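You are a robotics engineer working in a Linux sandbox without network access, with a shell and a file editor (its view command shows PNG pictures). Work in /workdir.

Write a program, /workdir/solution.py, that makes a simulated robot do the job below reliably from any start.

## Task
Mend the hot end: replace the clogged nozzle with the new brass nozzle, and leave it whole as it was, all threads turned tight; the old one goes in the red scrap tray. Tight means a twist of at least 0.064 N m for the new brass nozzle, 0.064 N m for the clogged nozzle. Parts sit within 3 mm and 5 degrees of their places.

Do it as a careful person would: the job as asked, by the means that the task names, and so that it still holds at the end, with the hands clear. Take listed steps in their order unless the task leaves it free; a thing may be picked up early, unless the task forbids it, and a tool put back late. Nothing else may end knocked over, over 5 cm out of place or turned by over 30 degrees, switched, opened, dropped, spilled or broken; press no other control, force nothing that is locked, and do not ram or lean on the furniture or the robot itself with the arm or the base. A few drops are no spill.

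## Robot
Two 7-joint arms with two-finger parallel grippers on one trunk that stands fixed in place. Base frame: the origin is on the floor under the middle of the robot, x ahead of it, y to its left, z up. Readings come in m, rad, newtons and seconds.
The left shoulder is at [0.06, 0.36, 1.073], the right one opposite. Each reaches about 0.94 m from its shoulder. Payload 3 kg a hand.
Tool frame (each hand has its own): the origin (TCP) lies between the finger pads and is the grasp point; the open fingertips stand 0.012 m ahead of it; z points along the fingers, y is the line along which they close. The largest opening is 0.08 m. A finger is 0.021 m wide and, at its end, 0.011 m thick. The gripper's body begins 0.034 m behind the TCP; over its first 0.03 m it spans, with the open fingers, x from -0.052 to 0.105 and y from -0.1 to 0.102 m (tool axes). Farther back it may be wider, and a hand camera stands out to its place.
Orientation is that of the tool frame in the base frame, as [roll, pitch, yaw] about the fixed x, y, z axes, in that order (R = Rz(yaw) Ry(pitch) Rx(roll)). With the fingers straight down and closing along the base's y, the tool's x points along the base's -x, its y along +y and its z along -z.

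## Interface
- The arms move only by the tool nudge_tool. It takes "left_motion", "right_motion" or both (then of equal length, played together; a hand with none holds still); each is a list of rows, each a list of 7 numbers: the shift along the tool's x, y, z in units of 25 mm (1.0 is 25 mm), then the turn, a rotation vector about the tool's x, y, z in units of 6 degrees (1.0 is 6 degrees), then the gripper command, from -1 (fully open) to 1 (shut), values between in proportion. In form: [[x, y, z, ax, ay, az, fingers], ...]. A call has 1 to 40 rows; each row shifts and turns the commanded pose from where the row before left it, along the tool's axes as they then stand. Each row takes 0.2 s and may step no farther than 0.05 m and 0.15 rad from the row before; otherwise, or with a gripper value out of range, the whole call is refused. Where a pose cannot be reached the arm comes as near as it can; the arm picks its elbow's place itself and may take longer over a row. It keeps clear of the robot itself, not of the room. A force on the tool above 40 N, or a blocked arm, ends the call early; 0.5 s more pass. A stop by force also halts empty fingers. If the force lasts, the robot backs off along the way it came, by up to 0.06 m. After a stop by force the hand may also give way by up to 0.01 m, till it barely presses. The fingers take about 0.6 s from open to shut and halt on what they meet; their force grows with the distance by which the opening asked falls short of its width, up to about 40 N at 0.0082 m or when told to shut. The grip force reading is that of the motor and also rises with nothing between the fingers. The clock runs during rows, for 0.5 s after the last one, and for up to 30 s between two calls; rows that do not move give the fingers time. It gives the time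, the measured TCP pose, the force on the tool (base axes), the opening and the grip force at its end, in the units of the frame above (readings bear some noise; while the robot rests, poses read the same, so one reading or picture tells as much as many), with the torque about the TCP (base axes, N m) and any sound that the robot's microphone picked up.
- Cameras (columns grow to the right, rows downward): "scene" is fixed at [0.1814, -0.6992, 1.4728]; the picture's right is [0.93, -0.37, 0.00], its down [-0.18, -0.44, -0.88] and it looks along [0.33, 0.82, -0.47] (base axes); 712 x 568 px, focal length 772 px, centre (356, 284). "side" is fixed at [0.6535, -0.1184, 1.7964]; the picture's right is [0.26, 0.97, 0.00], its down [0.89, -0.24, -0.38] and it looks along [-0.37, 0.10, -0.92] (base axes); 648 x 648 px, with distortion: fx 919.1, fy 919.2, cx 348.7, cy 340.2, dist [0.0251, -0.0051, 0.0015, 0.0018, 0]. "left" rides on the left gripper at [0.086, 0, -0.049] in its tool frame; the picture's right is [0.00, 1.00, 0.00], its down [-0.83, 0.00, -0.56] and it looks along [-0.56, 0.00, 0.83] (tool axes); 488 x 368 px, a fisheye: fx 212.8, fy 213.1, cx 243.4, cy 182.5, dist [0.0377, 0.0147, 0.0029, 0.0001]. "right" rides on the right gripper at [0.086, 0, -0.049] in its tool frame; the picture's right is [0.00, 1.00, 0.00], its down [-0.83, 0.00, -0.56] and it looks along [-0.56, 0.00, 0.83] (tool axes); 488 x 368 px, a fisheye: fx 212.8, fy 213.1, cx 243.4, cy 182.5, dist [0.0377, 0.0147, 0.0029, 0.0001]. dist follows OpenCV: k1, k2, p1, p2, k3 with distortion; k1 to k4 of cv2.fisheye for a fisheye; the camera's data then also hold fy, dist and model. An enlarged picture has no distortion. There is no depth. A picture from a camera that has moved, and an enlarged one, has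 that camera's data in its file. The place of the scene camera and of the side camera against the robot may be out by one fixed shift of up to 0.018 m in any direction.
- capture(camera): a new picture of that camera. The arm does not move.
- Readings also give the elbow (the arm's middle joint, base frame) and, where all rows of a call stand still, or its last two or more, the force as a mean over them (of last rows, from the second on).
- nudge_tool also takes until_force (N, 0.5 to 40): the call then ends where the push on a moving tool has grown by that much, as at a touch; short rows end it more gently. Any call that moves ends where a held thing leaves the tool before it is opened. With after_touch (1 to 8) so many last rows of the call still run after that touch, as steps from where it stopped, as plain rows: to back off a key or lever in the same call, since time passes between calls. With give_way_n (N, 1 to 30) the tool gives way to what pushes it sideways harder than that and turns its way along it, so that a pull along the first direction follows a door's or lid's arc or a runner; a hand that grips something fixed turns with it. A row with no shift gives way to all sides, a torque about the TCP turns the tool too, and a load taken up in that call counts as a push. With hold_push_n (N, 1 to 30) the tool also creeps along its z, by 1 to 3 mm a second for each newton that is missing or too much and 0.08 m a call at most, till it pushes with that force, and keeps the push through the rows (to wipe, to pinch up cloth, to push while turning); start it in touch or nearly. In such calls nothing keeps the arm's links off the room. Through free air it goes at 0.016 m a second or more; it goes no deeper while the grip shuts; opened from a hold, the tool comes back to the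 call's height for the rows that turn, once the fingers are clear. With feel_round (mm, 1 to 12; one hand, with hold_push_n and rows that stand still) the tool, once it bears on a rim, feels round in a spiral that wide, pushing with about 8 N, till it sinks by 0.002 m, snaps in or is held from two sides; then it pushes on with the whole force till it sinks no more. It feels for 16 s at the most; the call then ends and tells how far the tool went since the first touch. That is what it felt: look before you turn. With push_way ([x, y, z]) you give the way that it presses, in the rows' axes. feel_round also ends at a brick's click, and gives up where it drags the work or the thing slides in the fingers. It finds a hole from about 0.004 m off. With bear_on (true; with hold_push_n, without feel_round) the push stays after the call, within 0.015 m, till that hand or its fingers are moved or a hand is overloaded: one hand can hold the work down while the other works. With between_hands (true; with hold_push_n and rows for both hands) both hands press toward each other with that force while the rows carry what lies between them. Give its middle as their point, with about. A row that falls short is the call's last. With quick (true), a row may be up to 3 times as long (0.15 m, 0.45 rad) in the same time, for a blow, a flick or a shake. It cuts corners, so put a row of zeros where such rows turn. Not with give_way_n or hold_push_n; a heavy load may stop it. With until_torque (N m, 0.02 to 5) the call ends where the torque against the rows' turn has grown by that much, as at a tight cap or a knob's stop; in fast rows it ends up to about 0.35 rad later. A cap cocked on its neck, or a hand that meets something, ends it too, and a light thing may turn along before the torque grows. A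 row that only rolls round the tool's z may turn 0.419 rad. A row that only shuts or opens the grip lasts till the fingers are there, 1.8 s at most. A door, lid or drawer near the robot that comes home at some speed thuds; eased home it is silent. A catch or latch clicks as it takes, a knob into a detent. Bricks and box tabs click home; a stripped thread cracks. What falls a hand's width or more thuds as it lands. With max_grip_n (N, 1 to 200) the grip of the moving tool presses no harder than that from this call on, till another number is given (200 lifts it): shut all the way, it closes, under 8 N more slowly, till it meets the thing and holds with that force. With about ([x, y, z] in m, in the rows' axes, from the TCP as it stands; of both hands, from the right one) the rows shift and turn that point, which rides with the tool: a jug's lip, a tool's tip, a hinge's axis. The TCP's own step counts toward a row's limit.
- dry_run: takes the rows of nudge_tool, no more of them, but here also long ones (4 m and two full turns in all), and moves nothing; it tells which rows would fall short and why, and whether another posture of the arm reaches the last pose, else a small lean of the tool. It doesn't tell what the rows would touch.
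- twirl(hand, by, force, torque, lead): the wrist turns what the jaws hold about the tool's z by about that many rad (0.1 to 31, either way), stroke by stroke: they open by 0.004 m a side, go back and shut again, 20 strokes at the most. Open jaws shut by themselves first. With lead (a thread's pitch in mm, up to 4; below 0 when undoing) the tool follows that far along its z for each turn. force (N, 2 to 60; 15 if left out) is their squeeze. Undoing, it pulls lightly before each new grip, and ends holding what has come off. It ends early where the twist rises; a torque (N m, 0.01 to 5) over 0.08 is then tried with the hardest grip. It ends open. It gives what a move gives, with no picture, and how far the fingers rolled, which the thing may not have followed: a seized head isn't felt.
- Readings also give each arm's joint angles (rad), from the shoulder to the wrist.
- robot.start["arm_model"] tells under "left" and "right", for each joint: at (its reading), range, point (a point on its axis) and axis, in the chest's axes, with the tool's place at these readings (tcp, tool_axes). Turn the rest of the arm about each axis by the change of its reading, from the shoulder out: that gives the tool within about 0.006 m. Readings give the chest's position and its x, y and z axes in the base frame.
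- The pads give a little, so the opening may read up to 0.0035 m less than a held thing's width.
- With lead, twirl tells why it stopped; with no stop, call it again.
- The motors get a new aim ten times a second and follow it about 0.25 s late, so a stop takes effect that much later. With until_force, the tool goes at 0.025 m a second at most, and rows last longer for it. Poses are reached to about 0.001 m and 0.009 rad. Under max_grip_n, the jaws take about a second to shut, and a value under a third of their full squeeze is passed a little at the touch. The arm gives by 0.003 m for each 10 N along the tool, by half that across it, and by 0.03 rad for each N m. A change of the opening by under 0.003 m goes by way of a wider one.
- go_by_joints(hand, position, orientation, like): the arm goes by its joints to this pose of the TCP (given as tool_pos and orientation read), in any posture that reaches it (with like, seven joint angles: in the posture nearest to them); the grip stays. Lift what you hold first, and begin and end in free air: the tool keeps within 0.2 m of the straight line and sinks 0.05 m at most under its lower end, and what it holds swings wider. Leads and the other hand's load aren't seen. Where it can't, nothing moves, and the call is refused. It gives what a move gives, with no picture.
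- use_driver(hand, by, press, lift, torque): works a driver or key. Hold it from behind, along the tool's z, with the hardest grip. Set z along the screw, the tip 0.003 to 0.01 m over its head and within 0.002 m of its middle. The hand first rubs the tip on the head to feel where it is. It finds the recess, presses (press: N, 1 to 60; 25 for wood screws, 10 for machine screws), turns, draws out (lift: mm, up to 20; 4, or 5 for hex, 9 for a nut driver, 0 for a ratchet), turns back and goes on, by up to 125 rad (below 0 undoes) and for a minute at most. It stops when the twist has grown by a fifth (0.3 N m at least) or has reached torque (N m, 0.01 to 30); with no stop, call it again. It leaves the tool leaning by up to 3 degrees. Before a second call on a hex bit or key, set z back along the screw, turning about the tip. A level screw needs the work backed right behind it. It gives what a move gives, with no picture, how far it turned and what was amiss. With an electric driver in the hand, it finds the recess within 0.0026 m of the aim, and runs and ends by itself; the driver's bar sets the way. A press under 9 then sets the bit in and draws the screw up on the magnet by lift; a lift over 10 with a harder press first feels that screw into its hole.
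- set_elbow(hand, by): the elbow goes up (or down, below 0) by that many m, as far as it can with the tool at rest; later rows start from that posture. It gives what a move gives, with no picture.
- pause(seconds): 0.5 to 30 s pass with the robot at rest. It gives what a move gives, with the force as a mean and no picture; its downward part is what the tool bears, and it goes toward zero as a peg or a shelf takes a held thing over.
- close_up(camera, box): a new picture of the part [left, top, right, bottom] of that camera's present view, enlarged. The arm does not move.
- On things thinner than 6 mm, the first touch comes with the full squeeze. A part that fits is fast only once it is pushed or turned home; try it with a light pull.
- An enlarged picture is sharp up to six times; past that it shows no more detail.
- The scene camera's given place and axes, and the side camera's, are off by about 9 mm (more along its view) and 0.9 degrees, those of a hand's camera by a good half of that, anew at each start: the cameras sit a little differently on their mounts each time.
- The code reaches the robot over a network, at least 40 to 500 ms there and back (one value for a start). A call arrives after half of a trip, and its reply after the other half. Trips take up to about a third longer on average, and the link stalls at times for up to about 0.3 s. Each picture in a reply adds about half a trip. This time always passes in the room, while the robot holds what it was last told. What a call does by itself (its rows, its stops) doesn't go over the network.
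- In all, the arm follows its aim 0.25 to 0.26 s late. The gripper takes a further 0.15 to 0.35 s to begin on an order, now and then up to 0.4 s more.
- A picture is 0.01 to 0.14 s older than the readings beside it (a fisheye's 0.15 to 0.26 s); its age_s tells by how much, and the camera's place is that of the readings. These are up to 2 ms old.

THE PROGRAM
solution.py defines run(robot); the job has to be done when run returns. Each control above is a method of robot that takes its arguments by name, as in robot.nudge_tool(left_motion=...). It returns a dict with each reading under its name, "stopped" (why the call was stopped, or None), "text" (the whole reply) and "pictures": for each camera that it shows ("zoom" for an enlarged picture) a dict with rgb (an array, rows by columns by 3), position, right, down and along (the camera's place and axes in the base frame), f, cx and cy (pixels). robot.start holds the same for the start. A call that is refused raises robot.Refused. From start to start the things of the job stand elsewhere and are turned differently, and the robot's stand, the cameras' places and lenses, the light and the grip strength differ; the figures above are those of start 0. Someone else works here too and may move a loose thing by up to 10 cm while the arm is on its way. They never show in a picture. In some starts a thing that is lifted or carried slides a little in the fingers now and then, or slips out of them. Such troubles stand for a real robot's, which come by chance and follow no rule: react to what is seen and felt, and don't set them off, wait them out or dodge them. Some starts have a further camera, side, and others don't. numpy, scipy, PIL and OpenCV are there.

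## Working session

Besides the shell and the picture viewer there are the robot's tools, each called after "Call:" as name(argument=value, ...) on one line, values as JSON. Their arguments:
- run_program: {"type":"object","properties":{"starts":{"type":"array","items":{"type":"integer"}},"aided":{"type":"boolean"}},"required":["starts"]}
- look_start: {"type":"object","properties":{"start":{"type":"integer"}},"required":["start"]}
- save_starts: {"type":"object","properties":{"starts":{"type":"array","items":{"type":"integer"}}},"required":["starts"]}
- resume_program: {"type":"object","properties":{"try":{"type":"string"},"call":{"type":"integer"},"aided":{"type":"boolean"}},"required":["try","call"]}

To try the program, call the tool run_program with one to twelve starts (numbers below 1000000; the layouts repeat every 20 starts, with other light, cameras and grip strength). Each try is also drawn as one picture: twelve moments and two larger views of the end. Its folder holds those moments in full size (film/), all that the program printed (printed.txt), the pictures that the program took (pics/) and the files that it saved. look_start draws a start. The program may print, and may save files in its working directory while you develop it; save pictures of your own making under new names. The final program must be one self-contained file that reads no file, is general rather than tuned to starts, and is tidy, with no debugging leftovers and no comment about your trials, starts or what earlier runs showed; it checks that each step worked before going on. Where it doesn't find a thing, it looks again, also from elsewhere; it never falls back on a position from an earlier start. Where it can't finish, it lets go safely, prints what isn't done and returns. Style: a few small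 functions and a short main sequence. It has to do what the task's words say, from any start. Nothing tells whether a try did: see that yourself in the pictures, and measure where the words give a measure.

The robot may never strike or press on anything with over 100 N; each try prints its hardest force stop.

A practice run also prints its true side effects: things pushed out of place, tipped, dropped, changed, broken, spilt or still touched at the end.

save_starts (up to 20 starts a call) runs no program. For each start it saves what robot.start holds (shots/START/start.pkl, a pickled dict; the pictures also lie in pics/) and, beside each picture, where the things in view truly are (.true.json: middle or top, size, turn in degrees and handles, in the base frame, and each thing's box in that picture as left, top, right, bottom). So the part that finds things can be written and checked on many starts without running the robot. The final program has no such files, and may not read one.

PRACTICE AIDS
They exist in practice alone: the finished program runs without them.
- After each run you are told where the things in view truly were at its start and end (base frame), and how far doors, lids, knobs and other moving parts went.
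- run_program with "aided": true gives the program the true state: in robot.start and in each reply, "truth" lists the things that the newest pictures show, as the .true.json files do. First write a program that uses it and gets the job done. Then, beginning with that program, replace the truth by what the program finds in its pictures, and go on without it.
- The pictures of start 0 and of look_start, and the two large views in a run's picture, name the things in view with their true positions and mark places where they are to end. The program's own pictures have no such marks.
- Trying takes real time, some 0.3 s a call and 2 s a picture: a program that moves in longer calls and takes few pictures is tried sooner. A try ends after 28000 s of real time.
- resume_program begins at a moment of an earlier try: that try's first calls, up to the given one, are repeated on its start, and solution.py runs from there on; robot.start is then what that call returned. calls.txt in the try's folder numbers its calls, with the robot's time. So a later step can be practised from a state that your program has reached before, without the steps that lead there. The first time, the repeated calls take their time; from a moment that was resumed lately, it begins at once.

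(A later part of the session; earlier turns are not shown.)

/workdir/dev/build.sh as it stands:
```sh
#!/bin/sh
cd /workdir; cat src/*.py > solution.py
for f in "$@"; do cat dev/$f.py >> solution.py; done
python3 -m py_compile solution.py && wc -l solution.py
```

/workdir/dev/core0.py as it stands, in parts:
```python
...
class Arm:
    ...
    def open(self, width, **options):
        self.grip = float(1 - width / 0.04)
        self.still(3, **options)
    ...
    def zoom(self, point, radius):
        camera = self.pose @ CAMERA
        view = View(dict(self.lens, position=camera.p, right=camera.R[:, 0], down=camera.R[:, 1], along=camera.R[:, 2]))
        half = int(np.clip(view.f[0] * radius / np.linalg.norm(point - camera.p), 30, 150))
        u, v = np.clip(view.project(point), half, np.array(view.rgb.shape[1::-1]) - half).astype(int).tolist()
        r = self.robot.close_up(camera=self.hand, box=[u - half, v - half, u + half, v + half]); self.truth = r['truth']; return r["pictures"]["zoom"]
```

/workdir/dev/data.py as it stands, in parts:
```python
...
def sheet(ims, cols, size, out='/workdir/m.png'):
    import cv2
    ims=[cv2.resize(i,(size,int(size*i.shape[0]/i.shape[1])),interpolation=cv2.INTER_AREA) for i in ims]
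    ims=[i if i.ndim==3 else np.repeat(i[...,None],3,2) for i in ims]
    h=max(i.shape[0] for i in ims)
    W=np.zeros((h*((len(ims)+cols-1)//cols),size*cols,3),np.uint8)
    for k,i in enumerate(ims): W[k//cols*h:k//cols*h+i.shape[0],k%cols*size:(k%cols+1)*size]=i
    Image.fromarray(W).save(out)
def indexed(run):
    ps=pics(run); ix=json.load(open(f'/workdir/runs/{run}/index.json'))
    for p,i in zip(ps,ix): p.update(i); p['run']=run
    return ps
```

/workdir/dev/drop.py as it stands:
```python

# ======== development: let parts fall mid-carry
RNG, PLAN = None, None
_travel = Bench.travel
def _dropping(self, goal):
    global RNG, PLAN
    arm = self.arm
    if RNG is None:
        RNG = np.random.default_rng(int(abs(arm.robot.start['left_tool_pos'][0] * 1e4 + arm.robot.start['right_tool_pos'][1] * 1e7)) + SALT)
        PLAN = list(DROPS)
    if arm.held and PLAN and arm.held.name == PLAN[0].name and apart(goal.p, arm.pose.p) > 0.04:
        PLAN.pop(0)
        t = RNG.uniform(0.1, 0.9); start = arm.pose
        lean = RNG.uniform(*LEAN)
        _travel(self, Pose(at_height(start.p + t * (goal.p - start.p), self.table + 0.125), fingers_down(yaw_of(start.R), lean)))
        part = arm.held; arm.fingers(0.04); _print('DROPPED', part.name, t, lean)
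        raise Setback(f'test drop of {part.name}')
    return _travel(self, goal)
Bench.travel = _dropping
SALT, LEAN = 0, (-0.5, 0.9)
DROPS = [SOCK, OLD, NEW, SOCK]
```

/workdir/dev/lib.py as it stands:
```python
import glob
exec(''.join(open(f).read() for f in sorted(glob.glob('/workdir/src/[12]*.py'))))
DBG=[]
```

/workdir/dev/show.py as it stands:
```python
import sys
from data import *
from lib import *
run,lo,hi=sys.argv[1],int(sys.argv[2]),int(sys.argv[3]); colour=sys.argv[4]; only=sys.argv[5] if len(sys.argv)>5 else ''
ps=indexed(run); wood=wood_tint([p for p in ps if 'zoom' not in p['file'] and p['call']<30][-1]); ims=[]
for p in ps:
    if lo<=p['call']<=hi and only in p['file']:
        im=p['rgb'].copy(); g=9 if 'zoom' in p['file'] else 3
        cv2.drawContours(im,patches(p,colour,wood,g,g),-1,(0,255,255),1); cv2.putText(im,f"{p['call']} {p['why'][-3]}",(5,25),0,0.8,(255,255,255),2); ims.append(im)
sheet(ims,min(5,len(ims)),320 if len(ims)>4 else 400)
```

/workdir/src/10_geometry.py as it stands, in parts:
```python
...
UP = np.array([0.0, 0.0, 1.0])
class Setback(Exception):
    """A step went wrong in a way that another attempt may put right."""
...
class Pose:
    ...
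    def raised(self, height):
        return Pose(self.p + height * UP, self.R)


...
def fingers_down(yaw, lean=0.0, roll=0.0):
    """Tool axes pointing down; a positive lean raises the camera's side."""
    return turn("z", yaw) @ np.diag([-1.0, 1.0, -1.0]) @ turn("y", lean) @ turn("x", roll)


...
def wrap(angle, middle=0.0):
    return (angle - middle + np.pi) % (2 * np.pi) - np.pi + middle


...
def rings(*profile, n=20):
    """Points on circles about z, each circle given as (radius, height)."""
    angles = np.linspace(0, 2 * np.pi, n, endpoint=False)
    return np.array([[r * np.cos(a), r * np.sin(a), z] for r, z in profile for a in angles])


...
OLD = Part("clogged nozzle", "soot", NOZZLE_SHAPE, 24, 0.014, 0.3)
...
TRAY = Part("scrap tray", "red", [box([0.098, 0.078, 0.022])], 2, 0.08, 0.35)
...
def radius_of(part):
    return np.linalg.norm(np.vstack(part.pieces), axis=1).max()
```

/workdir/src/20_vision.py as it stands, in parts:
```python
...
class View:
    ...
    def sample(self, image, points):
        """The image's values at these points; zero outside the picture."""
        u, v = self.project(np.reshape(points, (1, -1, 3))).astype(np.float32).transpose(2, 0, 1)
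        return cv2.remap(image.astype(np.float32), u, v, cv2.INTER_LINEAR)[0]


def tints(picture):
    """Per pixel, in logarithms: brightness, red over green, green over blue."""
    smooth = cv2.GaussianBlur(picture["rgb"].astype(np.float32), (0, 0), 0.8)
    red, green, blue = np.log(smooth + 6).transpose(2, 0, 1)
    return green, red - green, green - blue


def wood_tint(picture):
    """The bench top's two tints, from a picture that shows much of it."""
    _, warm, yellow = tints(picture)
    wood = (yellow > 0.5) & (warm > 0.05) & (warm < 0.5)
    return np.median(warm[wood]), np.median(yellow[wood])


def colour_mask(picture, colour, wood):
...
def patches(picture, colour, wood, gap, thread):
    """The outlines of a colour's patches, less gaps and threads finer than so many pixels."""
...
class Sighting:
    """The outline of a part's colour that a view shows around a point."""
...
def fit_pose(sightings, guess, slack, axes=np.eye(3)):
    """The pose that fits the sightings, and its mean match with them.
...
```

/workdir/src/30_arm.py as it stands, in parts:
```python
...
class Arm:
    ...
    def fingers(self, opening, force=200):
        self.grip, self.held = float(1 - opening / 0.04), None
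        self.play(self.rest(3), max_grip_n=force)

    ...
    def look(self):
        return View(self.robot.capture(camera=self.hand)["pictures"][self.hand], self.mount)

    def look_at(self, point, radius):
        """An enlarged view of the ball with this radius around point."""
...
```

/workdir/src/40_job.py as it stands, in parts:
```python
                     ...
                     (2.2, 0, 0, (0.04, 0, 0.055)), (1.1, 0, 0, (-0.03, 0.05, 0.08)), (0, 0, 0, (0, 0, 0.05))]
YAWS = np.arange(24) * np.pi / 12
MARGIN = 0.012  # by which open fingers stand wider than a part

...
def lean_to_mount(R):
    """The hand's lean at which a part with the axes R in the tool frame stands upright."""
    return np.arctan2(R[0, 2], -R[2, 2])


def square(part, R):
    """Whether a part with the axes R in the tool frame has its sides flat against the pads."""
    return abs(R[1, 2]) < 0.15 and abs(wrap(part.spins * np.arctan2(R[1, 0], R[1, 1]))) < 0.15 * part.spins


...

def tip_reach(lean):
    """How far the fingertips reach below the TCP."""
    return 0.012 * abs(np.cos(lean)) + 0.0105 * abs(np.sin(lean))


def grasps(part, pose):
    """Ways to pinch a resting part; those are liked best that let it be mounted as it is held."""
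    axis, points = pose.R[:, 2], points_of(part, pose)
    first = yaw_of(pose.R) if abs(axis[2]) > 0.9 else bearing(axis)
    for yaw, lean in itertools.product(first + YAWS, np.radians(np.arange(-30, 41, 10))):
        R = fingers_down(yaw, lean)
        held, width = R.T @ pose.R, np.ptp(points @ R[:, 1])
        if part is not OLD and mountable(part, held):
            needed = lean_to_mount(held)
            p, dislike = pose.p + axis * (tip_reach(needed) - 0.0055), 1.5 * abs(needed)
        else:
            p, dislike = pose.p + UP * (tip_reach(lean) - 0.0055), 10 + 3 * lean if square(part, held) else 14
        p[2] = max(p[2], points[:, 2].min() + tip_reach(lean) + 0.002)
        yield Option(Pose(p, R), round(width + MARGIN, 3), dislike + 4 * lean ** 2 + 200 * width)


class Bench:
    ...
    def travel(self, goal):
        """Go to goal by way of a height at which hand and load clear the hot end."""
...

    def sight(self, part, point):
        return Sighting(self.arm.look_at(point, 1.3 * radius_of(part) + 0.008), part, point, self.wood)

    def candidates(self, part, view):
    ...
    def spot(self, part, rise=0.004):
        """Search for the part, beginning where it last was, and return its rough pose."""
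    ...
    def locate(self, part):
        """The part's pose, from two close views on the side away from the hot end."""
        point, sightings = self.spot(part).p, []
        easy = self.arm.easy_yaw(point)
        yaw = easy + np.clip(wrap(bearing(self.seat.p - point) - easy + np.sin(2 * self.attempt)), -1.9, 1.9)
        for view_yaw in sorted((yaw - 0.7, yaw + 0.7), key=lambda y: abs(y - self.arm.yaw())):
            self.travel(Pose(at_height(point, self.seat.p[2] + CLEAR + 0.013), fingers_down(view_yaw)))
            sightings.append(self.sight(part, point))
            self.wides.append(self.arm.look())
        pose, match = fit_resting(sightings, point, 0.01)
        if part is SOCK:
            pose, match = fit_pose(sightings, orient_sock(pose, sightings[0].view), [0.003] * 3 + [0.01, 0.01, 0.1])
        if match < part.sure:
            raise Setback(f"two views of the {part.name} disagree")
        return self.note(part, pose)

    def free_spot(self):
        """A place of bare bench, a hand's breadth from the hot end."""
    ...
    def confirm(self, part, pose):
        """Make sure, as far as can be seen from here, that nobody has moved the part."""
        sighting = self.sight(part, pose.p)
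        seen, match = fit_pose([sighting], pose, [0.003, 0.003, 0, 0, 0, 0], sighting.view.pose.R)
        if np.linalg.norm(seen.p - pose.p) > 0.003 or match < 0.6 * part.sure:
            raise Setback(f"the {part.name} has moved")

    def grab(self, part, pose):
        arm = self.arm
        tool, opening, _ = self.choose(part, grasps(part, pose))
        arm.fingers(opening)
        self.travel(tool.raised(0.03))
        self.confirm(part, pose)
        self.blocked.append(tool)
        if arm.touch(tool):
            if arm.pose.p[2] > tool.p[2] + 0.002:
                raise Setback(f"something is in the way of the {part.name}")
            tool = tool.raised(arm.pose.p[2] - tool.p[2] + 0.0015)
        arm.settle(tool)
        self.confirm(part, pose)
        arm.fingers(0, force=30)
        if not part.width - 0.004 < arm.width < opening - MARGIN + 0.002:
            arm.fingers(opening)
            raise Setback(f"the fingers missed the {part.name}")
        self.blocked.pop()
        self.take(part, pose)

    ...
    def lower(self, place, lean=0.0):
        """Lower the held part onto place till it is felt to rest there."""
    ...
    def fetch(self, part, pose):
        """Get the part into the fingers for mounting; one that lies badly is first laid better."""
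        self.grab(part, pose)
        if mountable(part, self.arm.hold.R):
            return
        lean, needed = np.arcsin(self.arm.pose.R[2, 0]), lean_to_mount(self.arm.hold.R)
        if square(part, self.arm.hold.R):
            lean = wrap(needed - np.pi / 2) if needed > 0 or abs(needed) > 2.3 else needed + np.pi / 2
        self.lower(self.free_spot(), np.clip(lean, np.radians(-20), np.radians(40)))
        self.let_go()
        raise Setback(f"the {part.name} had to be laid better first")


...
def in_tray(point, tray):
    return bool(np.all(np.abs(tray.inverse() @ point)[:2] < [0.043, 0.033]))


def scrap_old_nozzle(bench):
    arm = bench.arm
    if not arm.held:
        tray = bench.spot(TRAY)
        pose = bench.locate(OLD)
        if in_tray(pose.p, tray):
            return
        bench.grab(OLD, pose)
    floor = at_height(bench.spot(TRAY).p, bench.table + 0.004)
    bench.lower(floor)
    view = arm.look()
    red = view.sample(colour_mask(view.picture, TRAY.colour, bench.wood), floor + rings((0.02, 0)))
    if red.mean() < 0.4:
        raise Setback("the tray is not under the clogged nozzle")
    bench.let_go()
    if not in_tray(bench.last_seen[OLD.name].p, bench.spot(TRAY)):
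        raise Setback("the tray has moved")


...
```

View /workdir/m.png

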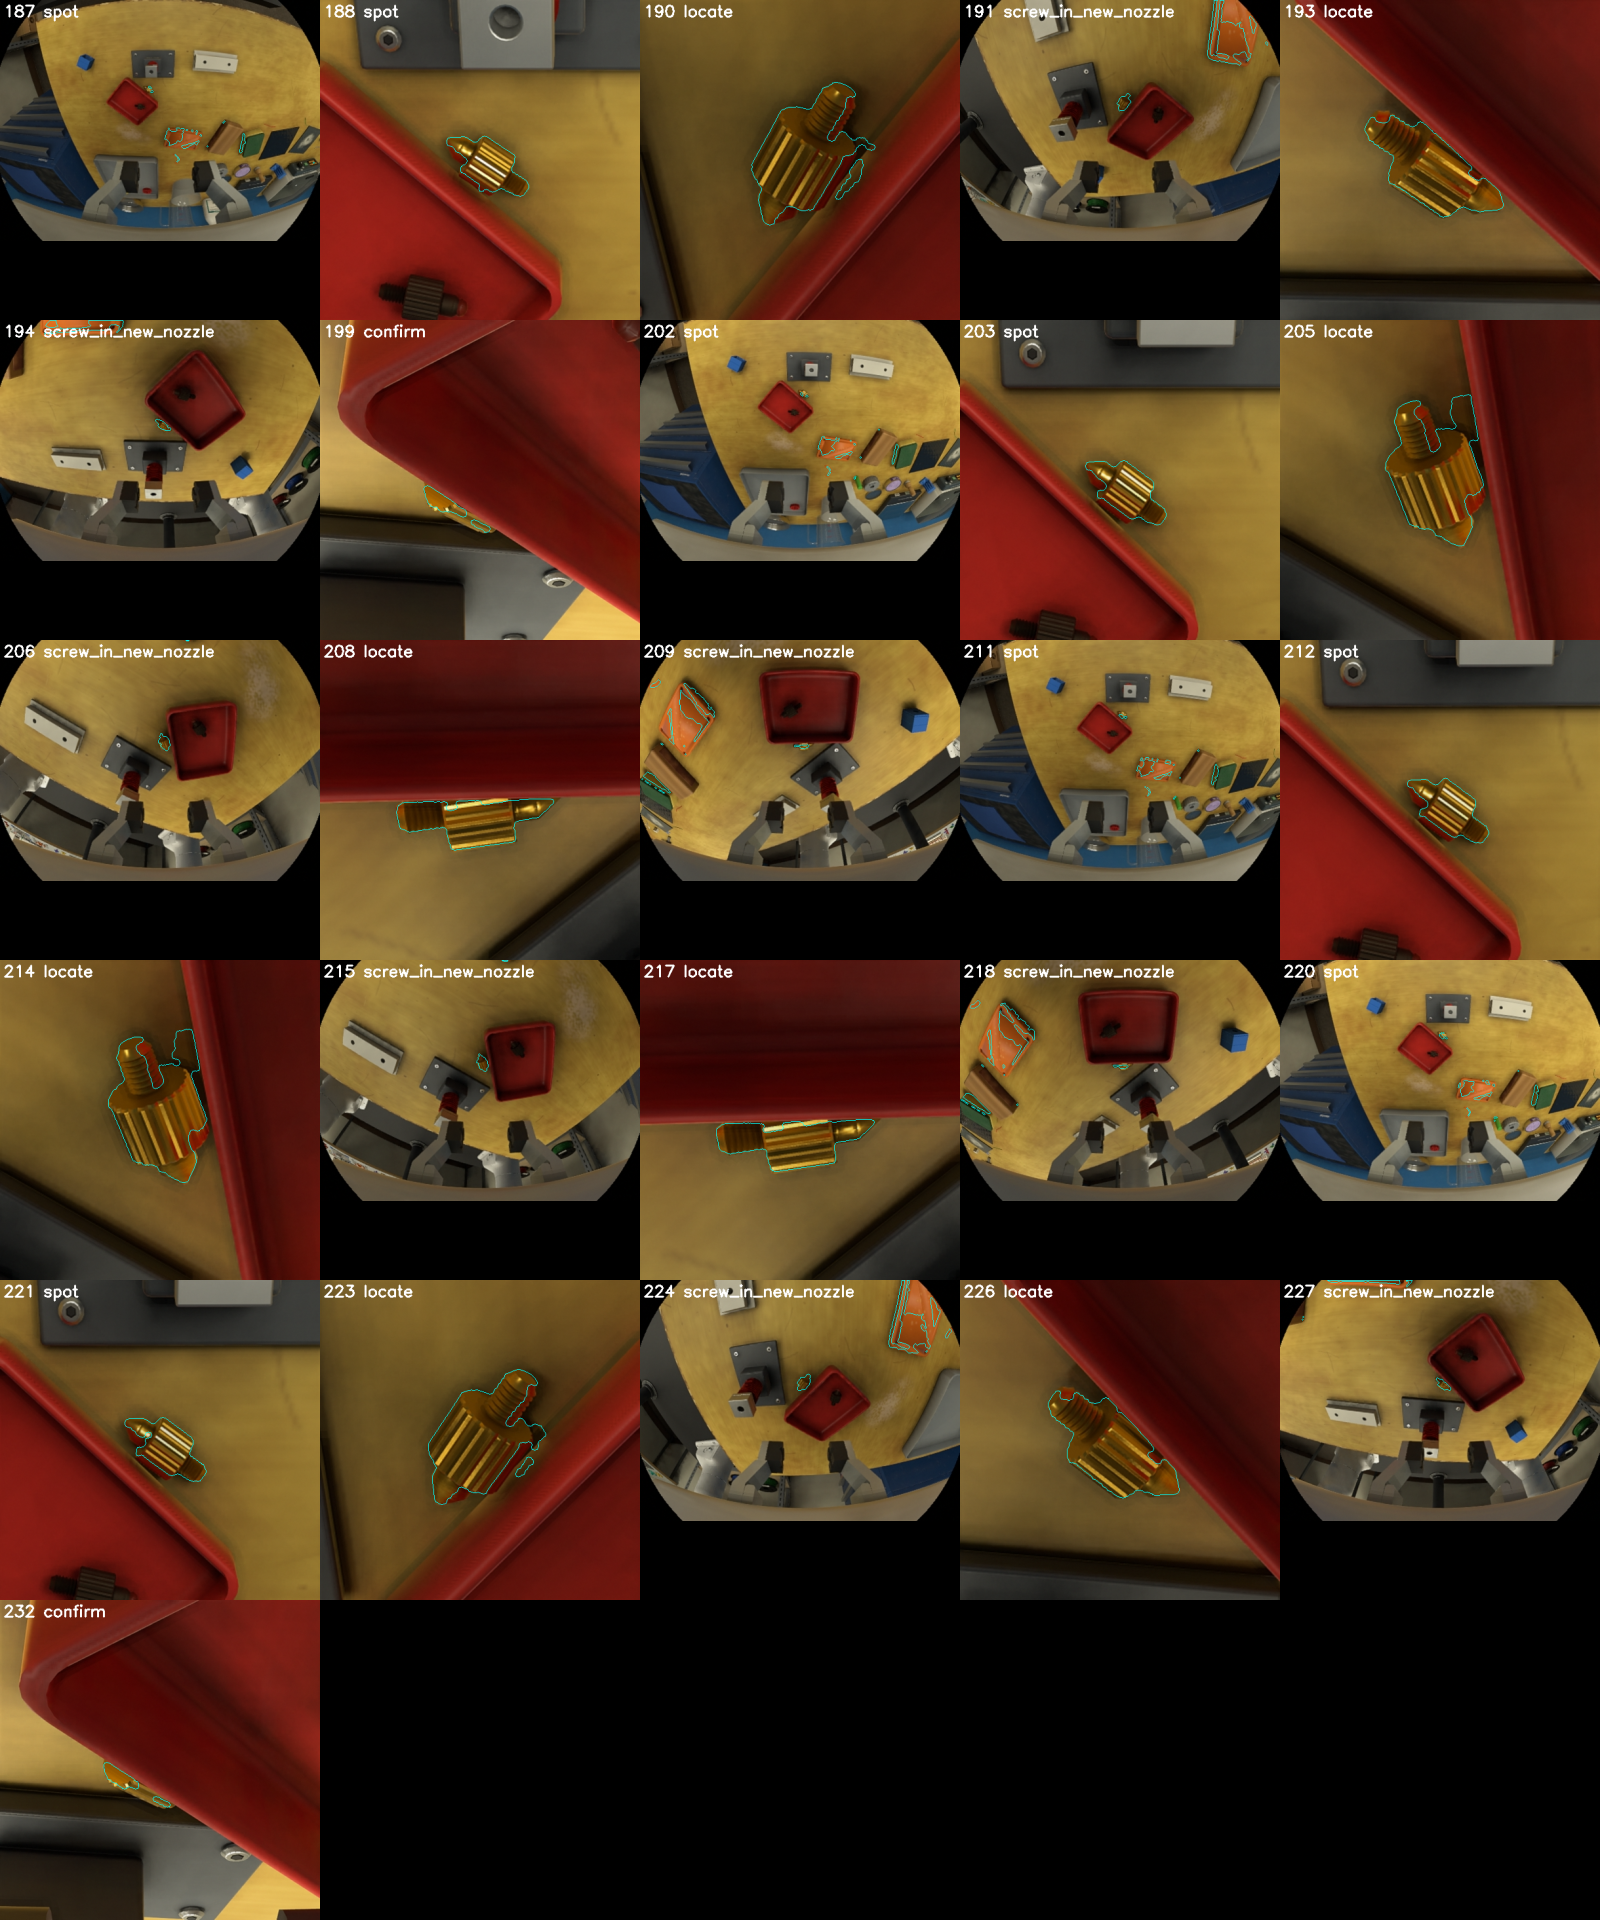

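```bash
cd /workdir; python3 - <<'E'
import re
p='src/40_job.py'; s=open(p).read()
def rep(a,b):
    global s
    assert s.count(a)==1,(s.count(a),a); s=s.replace(a,b)
rep('''def tip_reach(lean):''','''def laying(R):
    """For a part with the axes R in the tool frame: the least angle that the hand can leave it
    off standing or lying on its side, and the lean that does so."""
    tilts = {lean: np.arccos(np.clip(fingers_down(0, lean)[2] @ R[:, 2], -1, 1)) for lean in LEANS[1:]}
    return min((min(tilt, abs(tilt - np.pi / 2)) + 0.05 * abs(lean), lean) for lean, tilt in tilts.items())


def tip_reach(lean):''')
rep('''YAWS = np.arange(24) * np.pi / 12
''','''YAWS, LEANS = np.radians(np.arange(0, 360, 15)), np.radians(np.arange(-30, 51, 10))
''')
rep('''np.radians(np.arange(-30, 41, 10))):''','''LEANS[:-1]):''')
rep('''            p, dislike = pose.p + UP * (tip_reach(lean) - 0.0055), 10 + 3 * lean if square(part, held) else 14
''','''            p, dislike = pose.p + UP * (tip_reach(lean) - 0.0055), 10 * laying(held)[0] + (10 if square(part, held) else 14)
''')
rep('''        lean, needed = np.arcsin(self.arm.pose.R[2, 0]), lean_to_mount(self.arm.hold.R)
        if square(part, self.arm.hold.R):
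            lean = wrap(needed - np.pi / 2) if needed > 0 or abs(needed) > 2.3 else needed + np.pi / 2
        self.lower(self.free_spot(), np.clip(lean, np.radians(-20), np.radians(40)))
''','''        self.lower(self.free_spot(), laying(self.arm.hold.R)[1])
''')
rep('''        sighting = self.sight(part, pose.p)
        seen, match = fit_pose([sighting], pose, [0.003, 0.003, 0, 0, 0, 0], sighting.view.pose.R)
        if np.linalg.norm(seen.p - pose.p) > 0.003 or match < 0.6 * part.sure:
            raise Setback(f"the {part.name} has moved")
''','''        view = self.zoom(part, pose.p)
        core = pose @ (0.6 * np.vstack(part.pieces))
        moved = self.share(view, core, part.colour) + self.share(view, core, TRAY.colour) < 0.25
        with contextlib.suppress(Setback):
            seen, match = fit_pose([Sighting(view, part, pose.p, self.wood)], pose, [0.003, 0.003, 0, 0, 0, 0], view.pose.R)
            moved |= match > part.sure and np.linalg.norm(seen.p - pose.p) > 0.003
        if moved:
            raise Setback(f"the {part.name} has moved")
''')
rep('''    def sight(self, part, point):
        return Sighting(self.arm.look_at(point, 1.3 * radius_of(part) + 0.008), part, point, self.wood)
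''','''    def zoom(self, part, point):
        return self.arm.look_at(point, 1.3 * radius_of(part) + 0.008)

    def sight(self, part, point):
        return Sighting(self.zoom(part, point), part, point, self.wood)

    def share(self, view, points, colour):
        """The share of these points at which the view shows the colour."""
        return view.sample(colour_mask(view.picture, colour, self.wood), points).mean()
''')
rep('''        if match < part.sure:
            raise Setback(f"two views''','''        if match < 0.6 * part.sure:
            raise Setback(f"two views''')
rep('''        arm.fingers(opening)
        self.travel(tool.raised(0.03))
        self.confirm(part, pose)
        self.blocked.append(tool)
''','''        self.blocked.append(tool)
        arm.fingers(opening)
        self.travel(tool.raised(0.03))
        self.confirm(part, pose)
''')
rep('''    view = arm.look()
    red = view.sample(colour_mask(view.picture, TRAY.colour, bench.wood), floor + rings((0.02, 0)))
    if red.mean() < 0.4:
''','''    if bench.share(arm.look(), floor + rings((0.02, 0)), TRAY.colour) < 0.4:
''')
rep('''        tray = bench.spot(TRAY)
        pose = bench.locate(OLD)
        if in_tray(pose.p, tray):
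            return
        bench.grab(OLD, pose)
''','''        tray = bench.spot(TRAY)
        if in_tray(bench.spot(OLD).p, tray):
            return
        bench.grab(OLD, bench.locate(OLD))
''')
open(p,'w').write(s)
E
cd dev; python3 show.py 022_start18 68 100 soot zoom; grep -a -E "rest[12] clogged" ../runs/022_start18/printed.txt ../runs/022_start3/printed.txt | cut -c1-180 | head -20
```

```text
../runs/022_start18/printed.txt:      [73] rest1 clogged nozzle q 0.79 [0.4848 0.0262 0.9097] tilt 67 head -110 yaw -99.5 err [ 0.8 -1.8 -1.3] (true tilt 90 yaw 166.0)
../runs/022_start18/printed.txt:      [81] rest1 clogged nozzle q 0.77 [0.4845 0.0261 0.9103] tilt 65 head -111 yaw -114.2 err [ 0.5 -1.9 -0.7] (true tilt 90 yaw 166.0)
../runs/022_start18/printed.txt:      [87] rest2 clogged nozzle q 0.23 [0.4837 0.0252 0.9141] tilt 41 head 51 yaw 30.3 err [-0.3 -2.8  3.1] (true tilt 90 yaw 166.0)
../runs/022_start18/printed.txt:      [93] rest1 clogged nozzle q 0.77 [0.4846 0.026  0.9104] tilt 65 head -110 yaw -114.0 err [ 0.6 -2.  -0.6] (true tilt 90 yaw 166.0)
../runs/022_start18/printed.txt:      [99] rest2 clogged nozzle q 0.22 [0.482  0.0246 0.9129] tilt 123 head -148 yaw -157.9 err [-2.  -3.4  1.9] (true tilt 90 yaw 166.0)
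../runs/022_start18/printed.txt:      [105] rest1 clogged nozzle q 0.78 [0.4849 0.0261 0.9096] tilt 66 head -110 yaw -107.9 err [ 0.9 -1.9 -1.4] (true tilt 90 yaw 166.0)
../runs/022_start18/printed.txt:      [113] rest1 clogged nozzle q 0.77 [0.4845 0.0261 0.9104] tilt 66 head -110 yaw -115.0 err [ 0.5 -1.9 -0.6] (true tilt 90 yaw 166.0)
../runs/022_start18/printed.txt:      [119] rest2 clogged nozzle q 0.20 [0.4819 0.0261 0.9099] tilt 70 head -97 yaw -97.5 err [-2.1 -1.9 -1.1] (true tilt 90 yaw 166.0)
../runs/022_start18/printed.txt:      [125] rest1 clogged nozzle q 0.77 [0.4847 0.0259 0.9097] tilt 66 head -110 yaw -107.7 err [ 0.7 -2.1 -1.3] (true tilt 90 yaw 166.0)
../runs/022_start18/printed.txt:      [131] rest2 clogged nozzle q 0.22 [0.4817 0.026  0.9092] tilt 70 head -99 yaw -100.9 err [-2.3 -2.  -1.8] (true tilt 90 yaw 166.0)
../runs/022_start18/printed.txt:      [137] rest1 clogged nozzle q 0.79 [0.4852 0.0261 0.9091] tilt 67 head -110 yaw -107.8 err [ 1.2 -1.9 -1.9] (true tilt 90 yaw 166.0)
../runs/022_start18/printed.txt:      [145] rest1 clogged nozzle q 0.79 [0.485  0.0259 0.9086] tilt 67 head -110 yaw -107.6 err [ 1.  -2.1 -2.4] (true tilt 90 yaw 166.0)
../runs/022_start18/printed.txt:      [151] rest2 clogged nozzle q 0.20 [0.4826 0.0262 0.9108] tilt 72 head -92 yaw -90.0 err [-1.4 -1.8 -0.2] (true tilt 90 yaw 166.0)
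../runs/022_start18/printed.txt:      [157] rest1 clogged nozzle q 0.78 [0.4851 0.0262 0.9082] tilt 66 head -110 yaw -114.8 err [ 1.1 -1.8 -2.8] (true tilt 90 yaw 166.0)
../runs/022_start18/printed.txt:      [163] rest2 clogged nozzle q 0.20 [0.4825 0.0263 0.9105] tilt 73 head -93 yaw -96.3 err [-1.5 -1.7 -0.5] (true tilt 90 yaw 166.0)
../runs/022_start3/printed.txt:      [80] rest1 clogged nozzle q 0.72 [ 0.4532 -0.1114  0.903 ] tilt 52 head -74 yaw -56.5 err [ 3.2 -0.4 -8. ] (true tilt 90 yaw 28.0)
../runs/022_start3/printed.txt:      [86] rest2 clogged nozzle q 0.27 [ 0.4493 -0.1106  0.9122] tilt 118 head -77 yaw -75.3 err [-0.7  0.4  1.2] (true tilt 90 yaw 28.0)
../runs/022_start3/printed.txt:      [92] rest1 clogged nozzle q 0.72 [ 0.4523 -0.1111  0.9034] tilt 56 head -72 yaw -78.9 err [ 2.3 -0.1 -7.6] (true tilt 90 yaw 28.0)
../runs/022_start3/printed.txt:      [98] rest2 clogged nozzle q 0.12 [ 0.4507 -0.1093  0.9043] tilt 0 head 0 yaw -0.0 err [ 0.7  1.7 -6.7] (true tilt 90 yaw 28.0)
../runs/022_start3/printed.txt:      [104] rest1 clogged nozzle q 0.73 [ 0.4523 -0.1112  0.9042] tilt 56 head -72 yaw -66.4 err [ 2.3 -0.2 -6.8] (true tilt 90 yaw 28.0)
```

View /workdir/m.png

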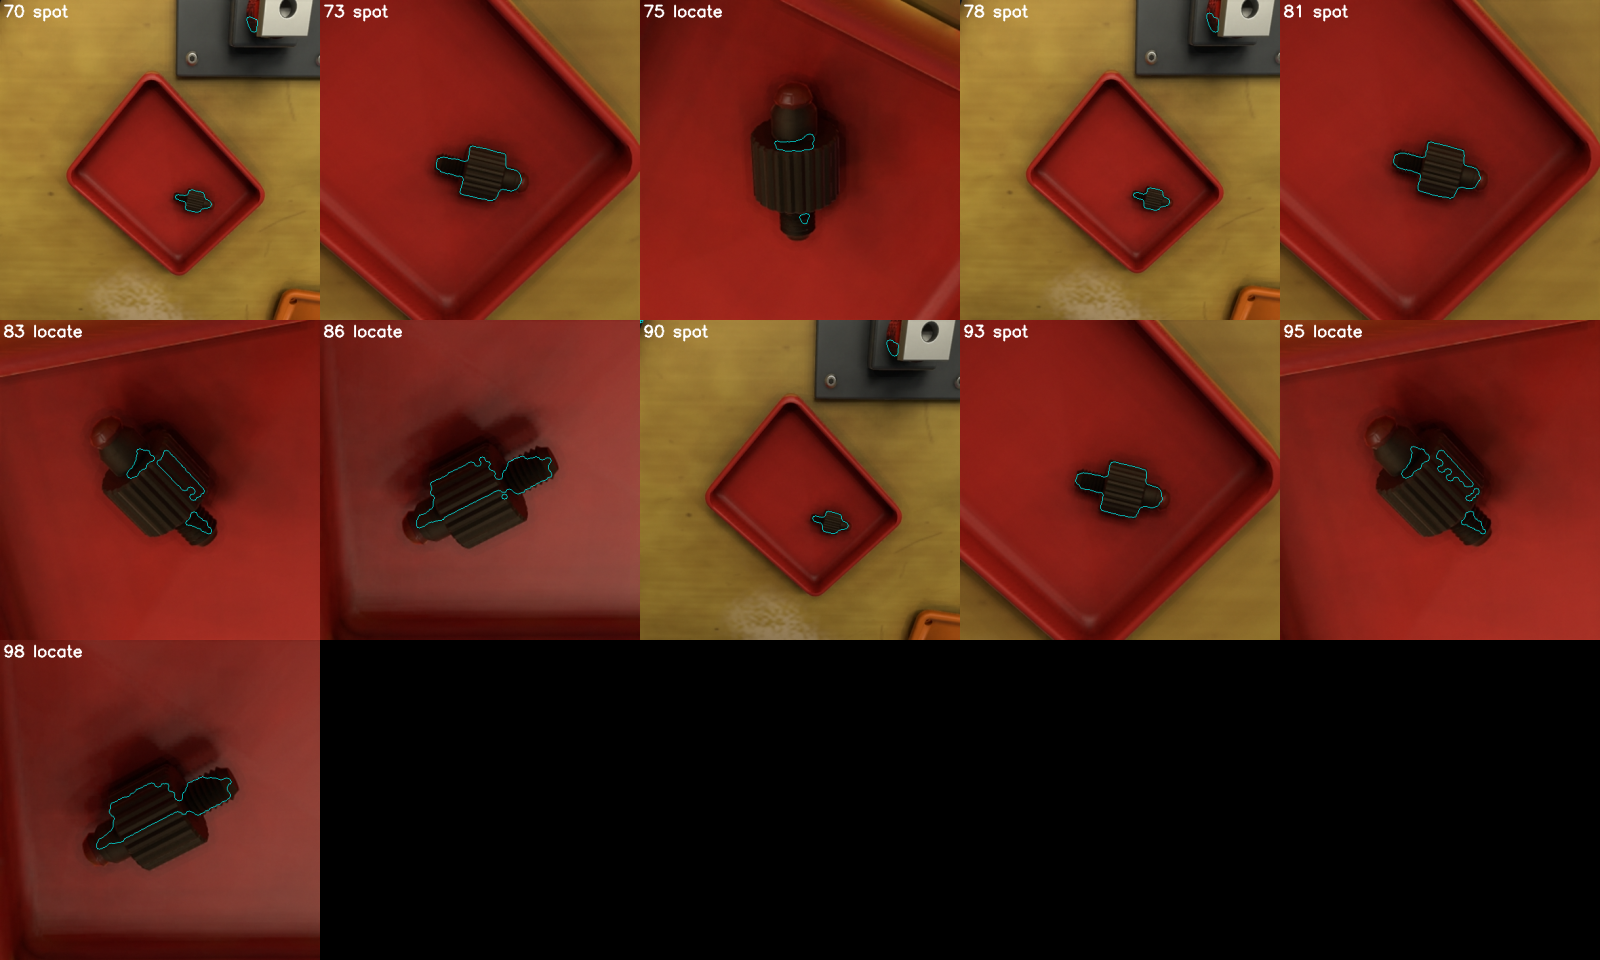

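```bash
cd /workdir; sed -i 's/    return green, red - green, green - blue/    return red, red - green, green - blue/' src/20_vision.py
cd dev; cat > t11.py <<'E'
from data import *
from lib import *
import glob,os
ims=[]
for run in ['022_start18','022_start3','022_start17','022_start16','021_start3']:
    ps=indexed(run); wood=wood_tint([p for p in ps if 'zoom' not in p['file'] and p['call']<30][-1]); n=0
    for p in ps:
        if 'scrap_old_nozzle' in p['why'] and 'zoom' in p['file'] and ('locate' in p['why'][-3] or 'confirm' in p['why']) and n<4:
            im=p['rgb'].copy(); cv2.drawContours(im,patches(p,'soot',wood,9,9),-1,(0,255,255),2); ims.append(im); n+=1
sheet(ims,7,220)
E
python3 t11.py; sed -i 's/^SALT, LEAN = .*/SALT, LEAN = 1, (-0.1, 0.1)/' drop.py; ./build.sh wrap drop
```

```text
975 solution.py
```

View /workdir/m.png

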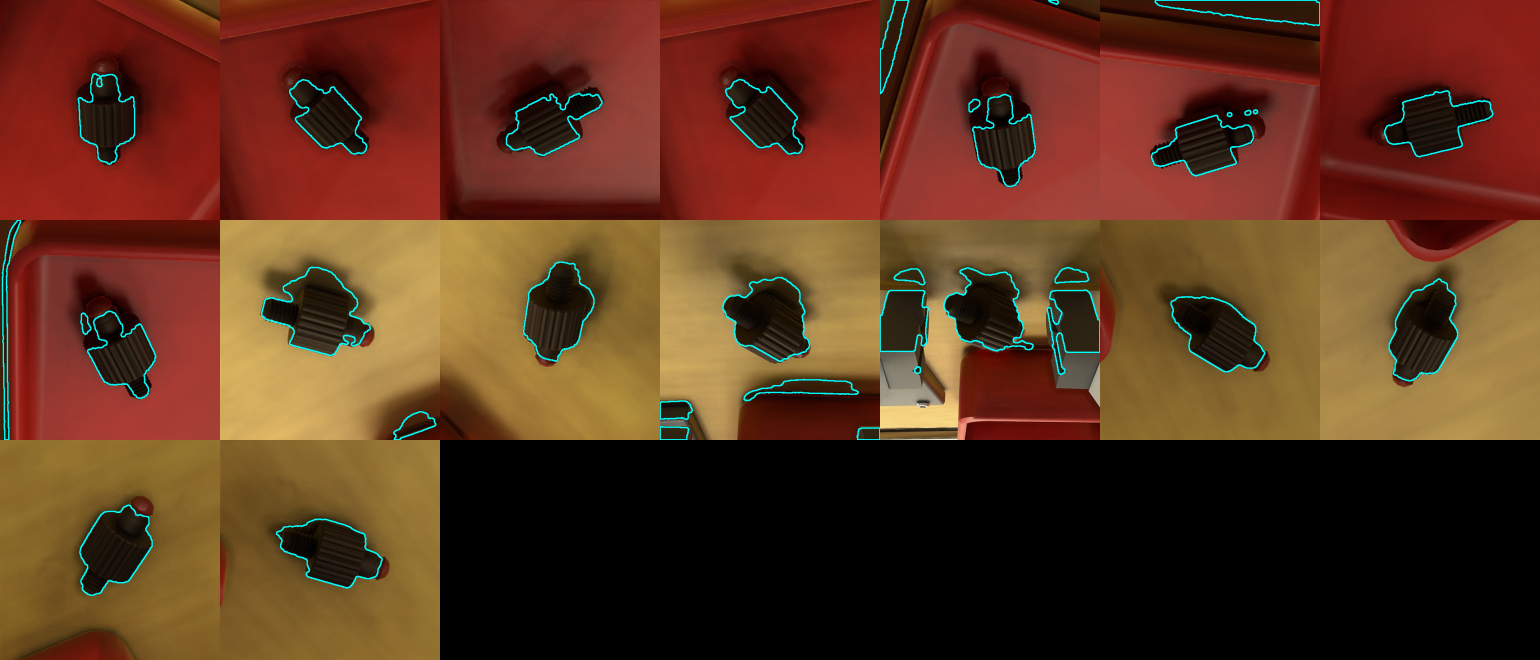

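```bash
cd /workdir; sed -i 's/(warm + yellow > 0.25) \& (warm < 0.85),/(warm + yellow > 0.25) \& (warm < 0.85) \& (yellower < -0.25),/' src/20_vision.py; grep -n soot src/20_vision.py; cd dev; python3 t11.py; ./build.sh wrap drop
```

```text
62:            "soot": (light < np.percentile(light, 90) - 1.05) & (warm + yellow > 0.25) & (warm < 0.85) & (yellower < -0.25),
975 solution.py
```

View /workdir/m.png

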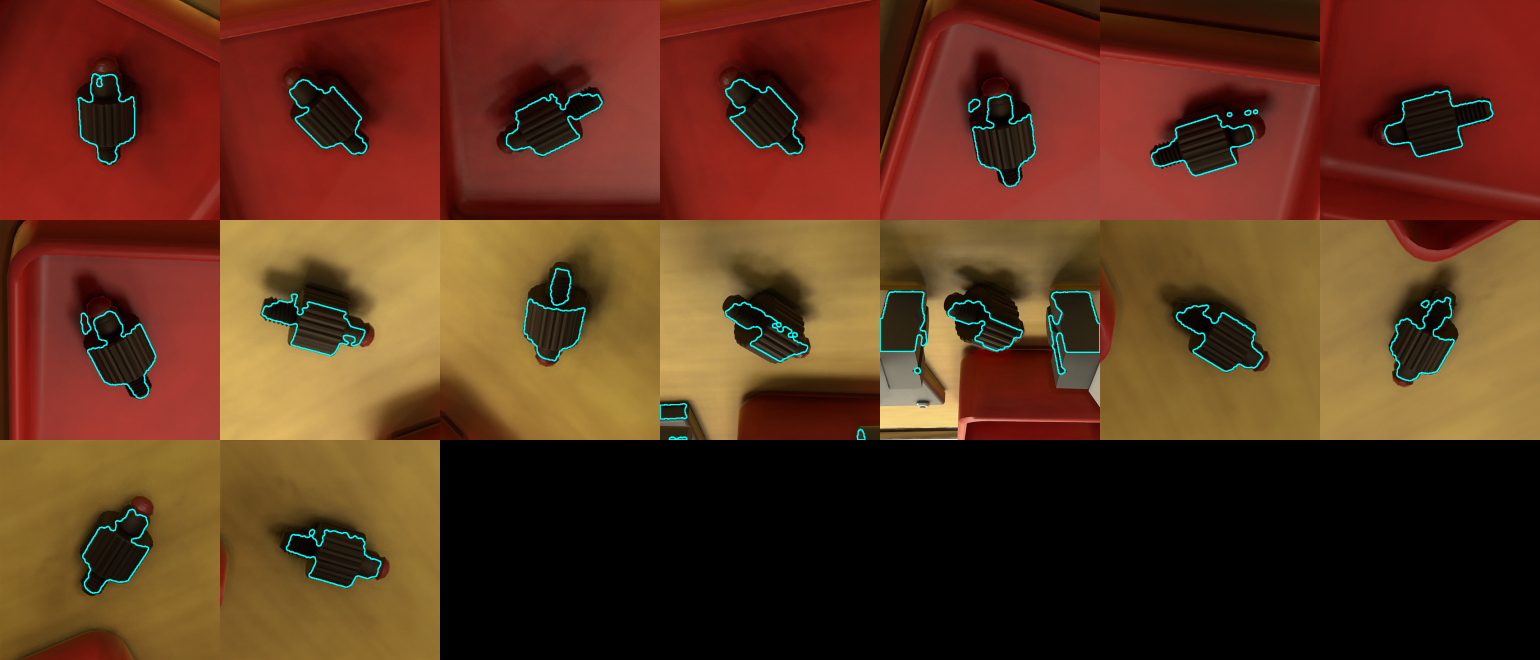

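```bash
cd /workdir; sed -i 's/ & (yellower < -0.25),/,/; s/np.percentile(light, 90) - 1.05/np.percentile(light, 90) - 1.1/' src/20_vision.py; dev/build.sh wrap drop
```

```text
975 solution.py
```

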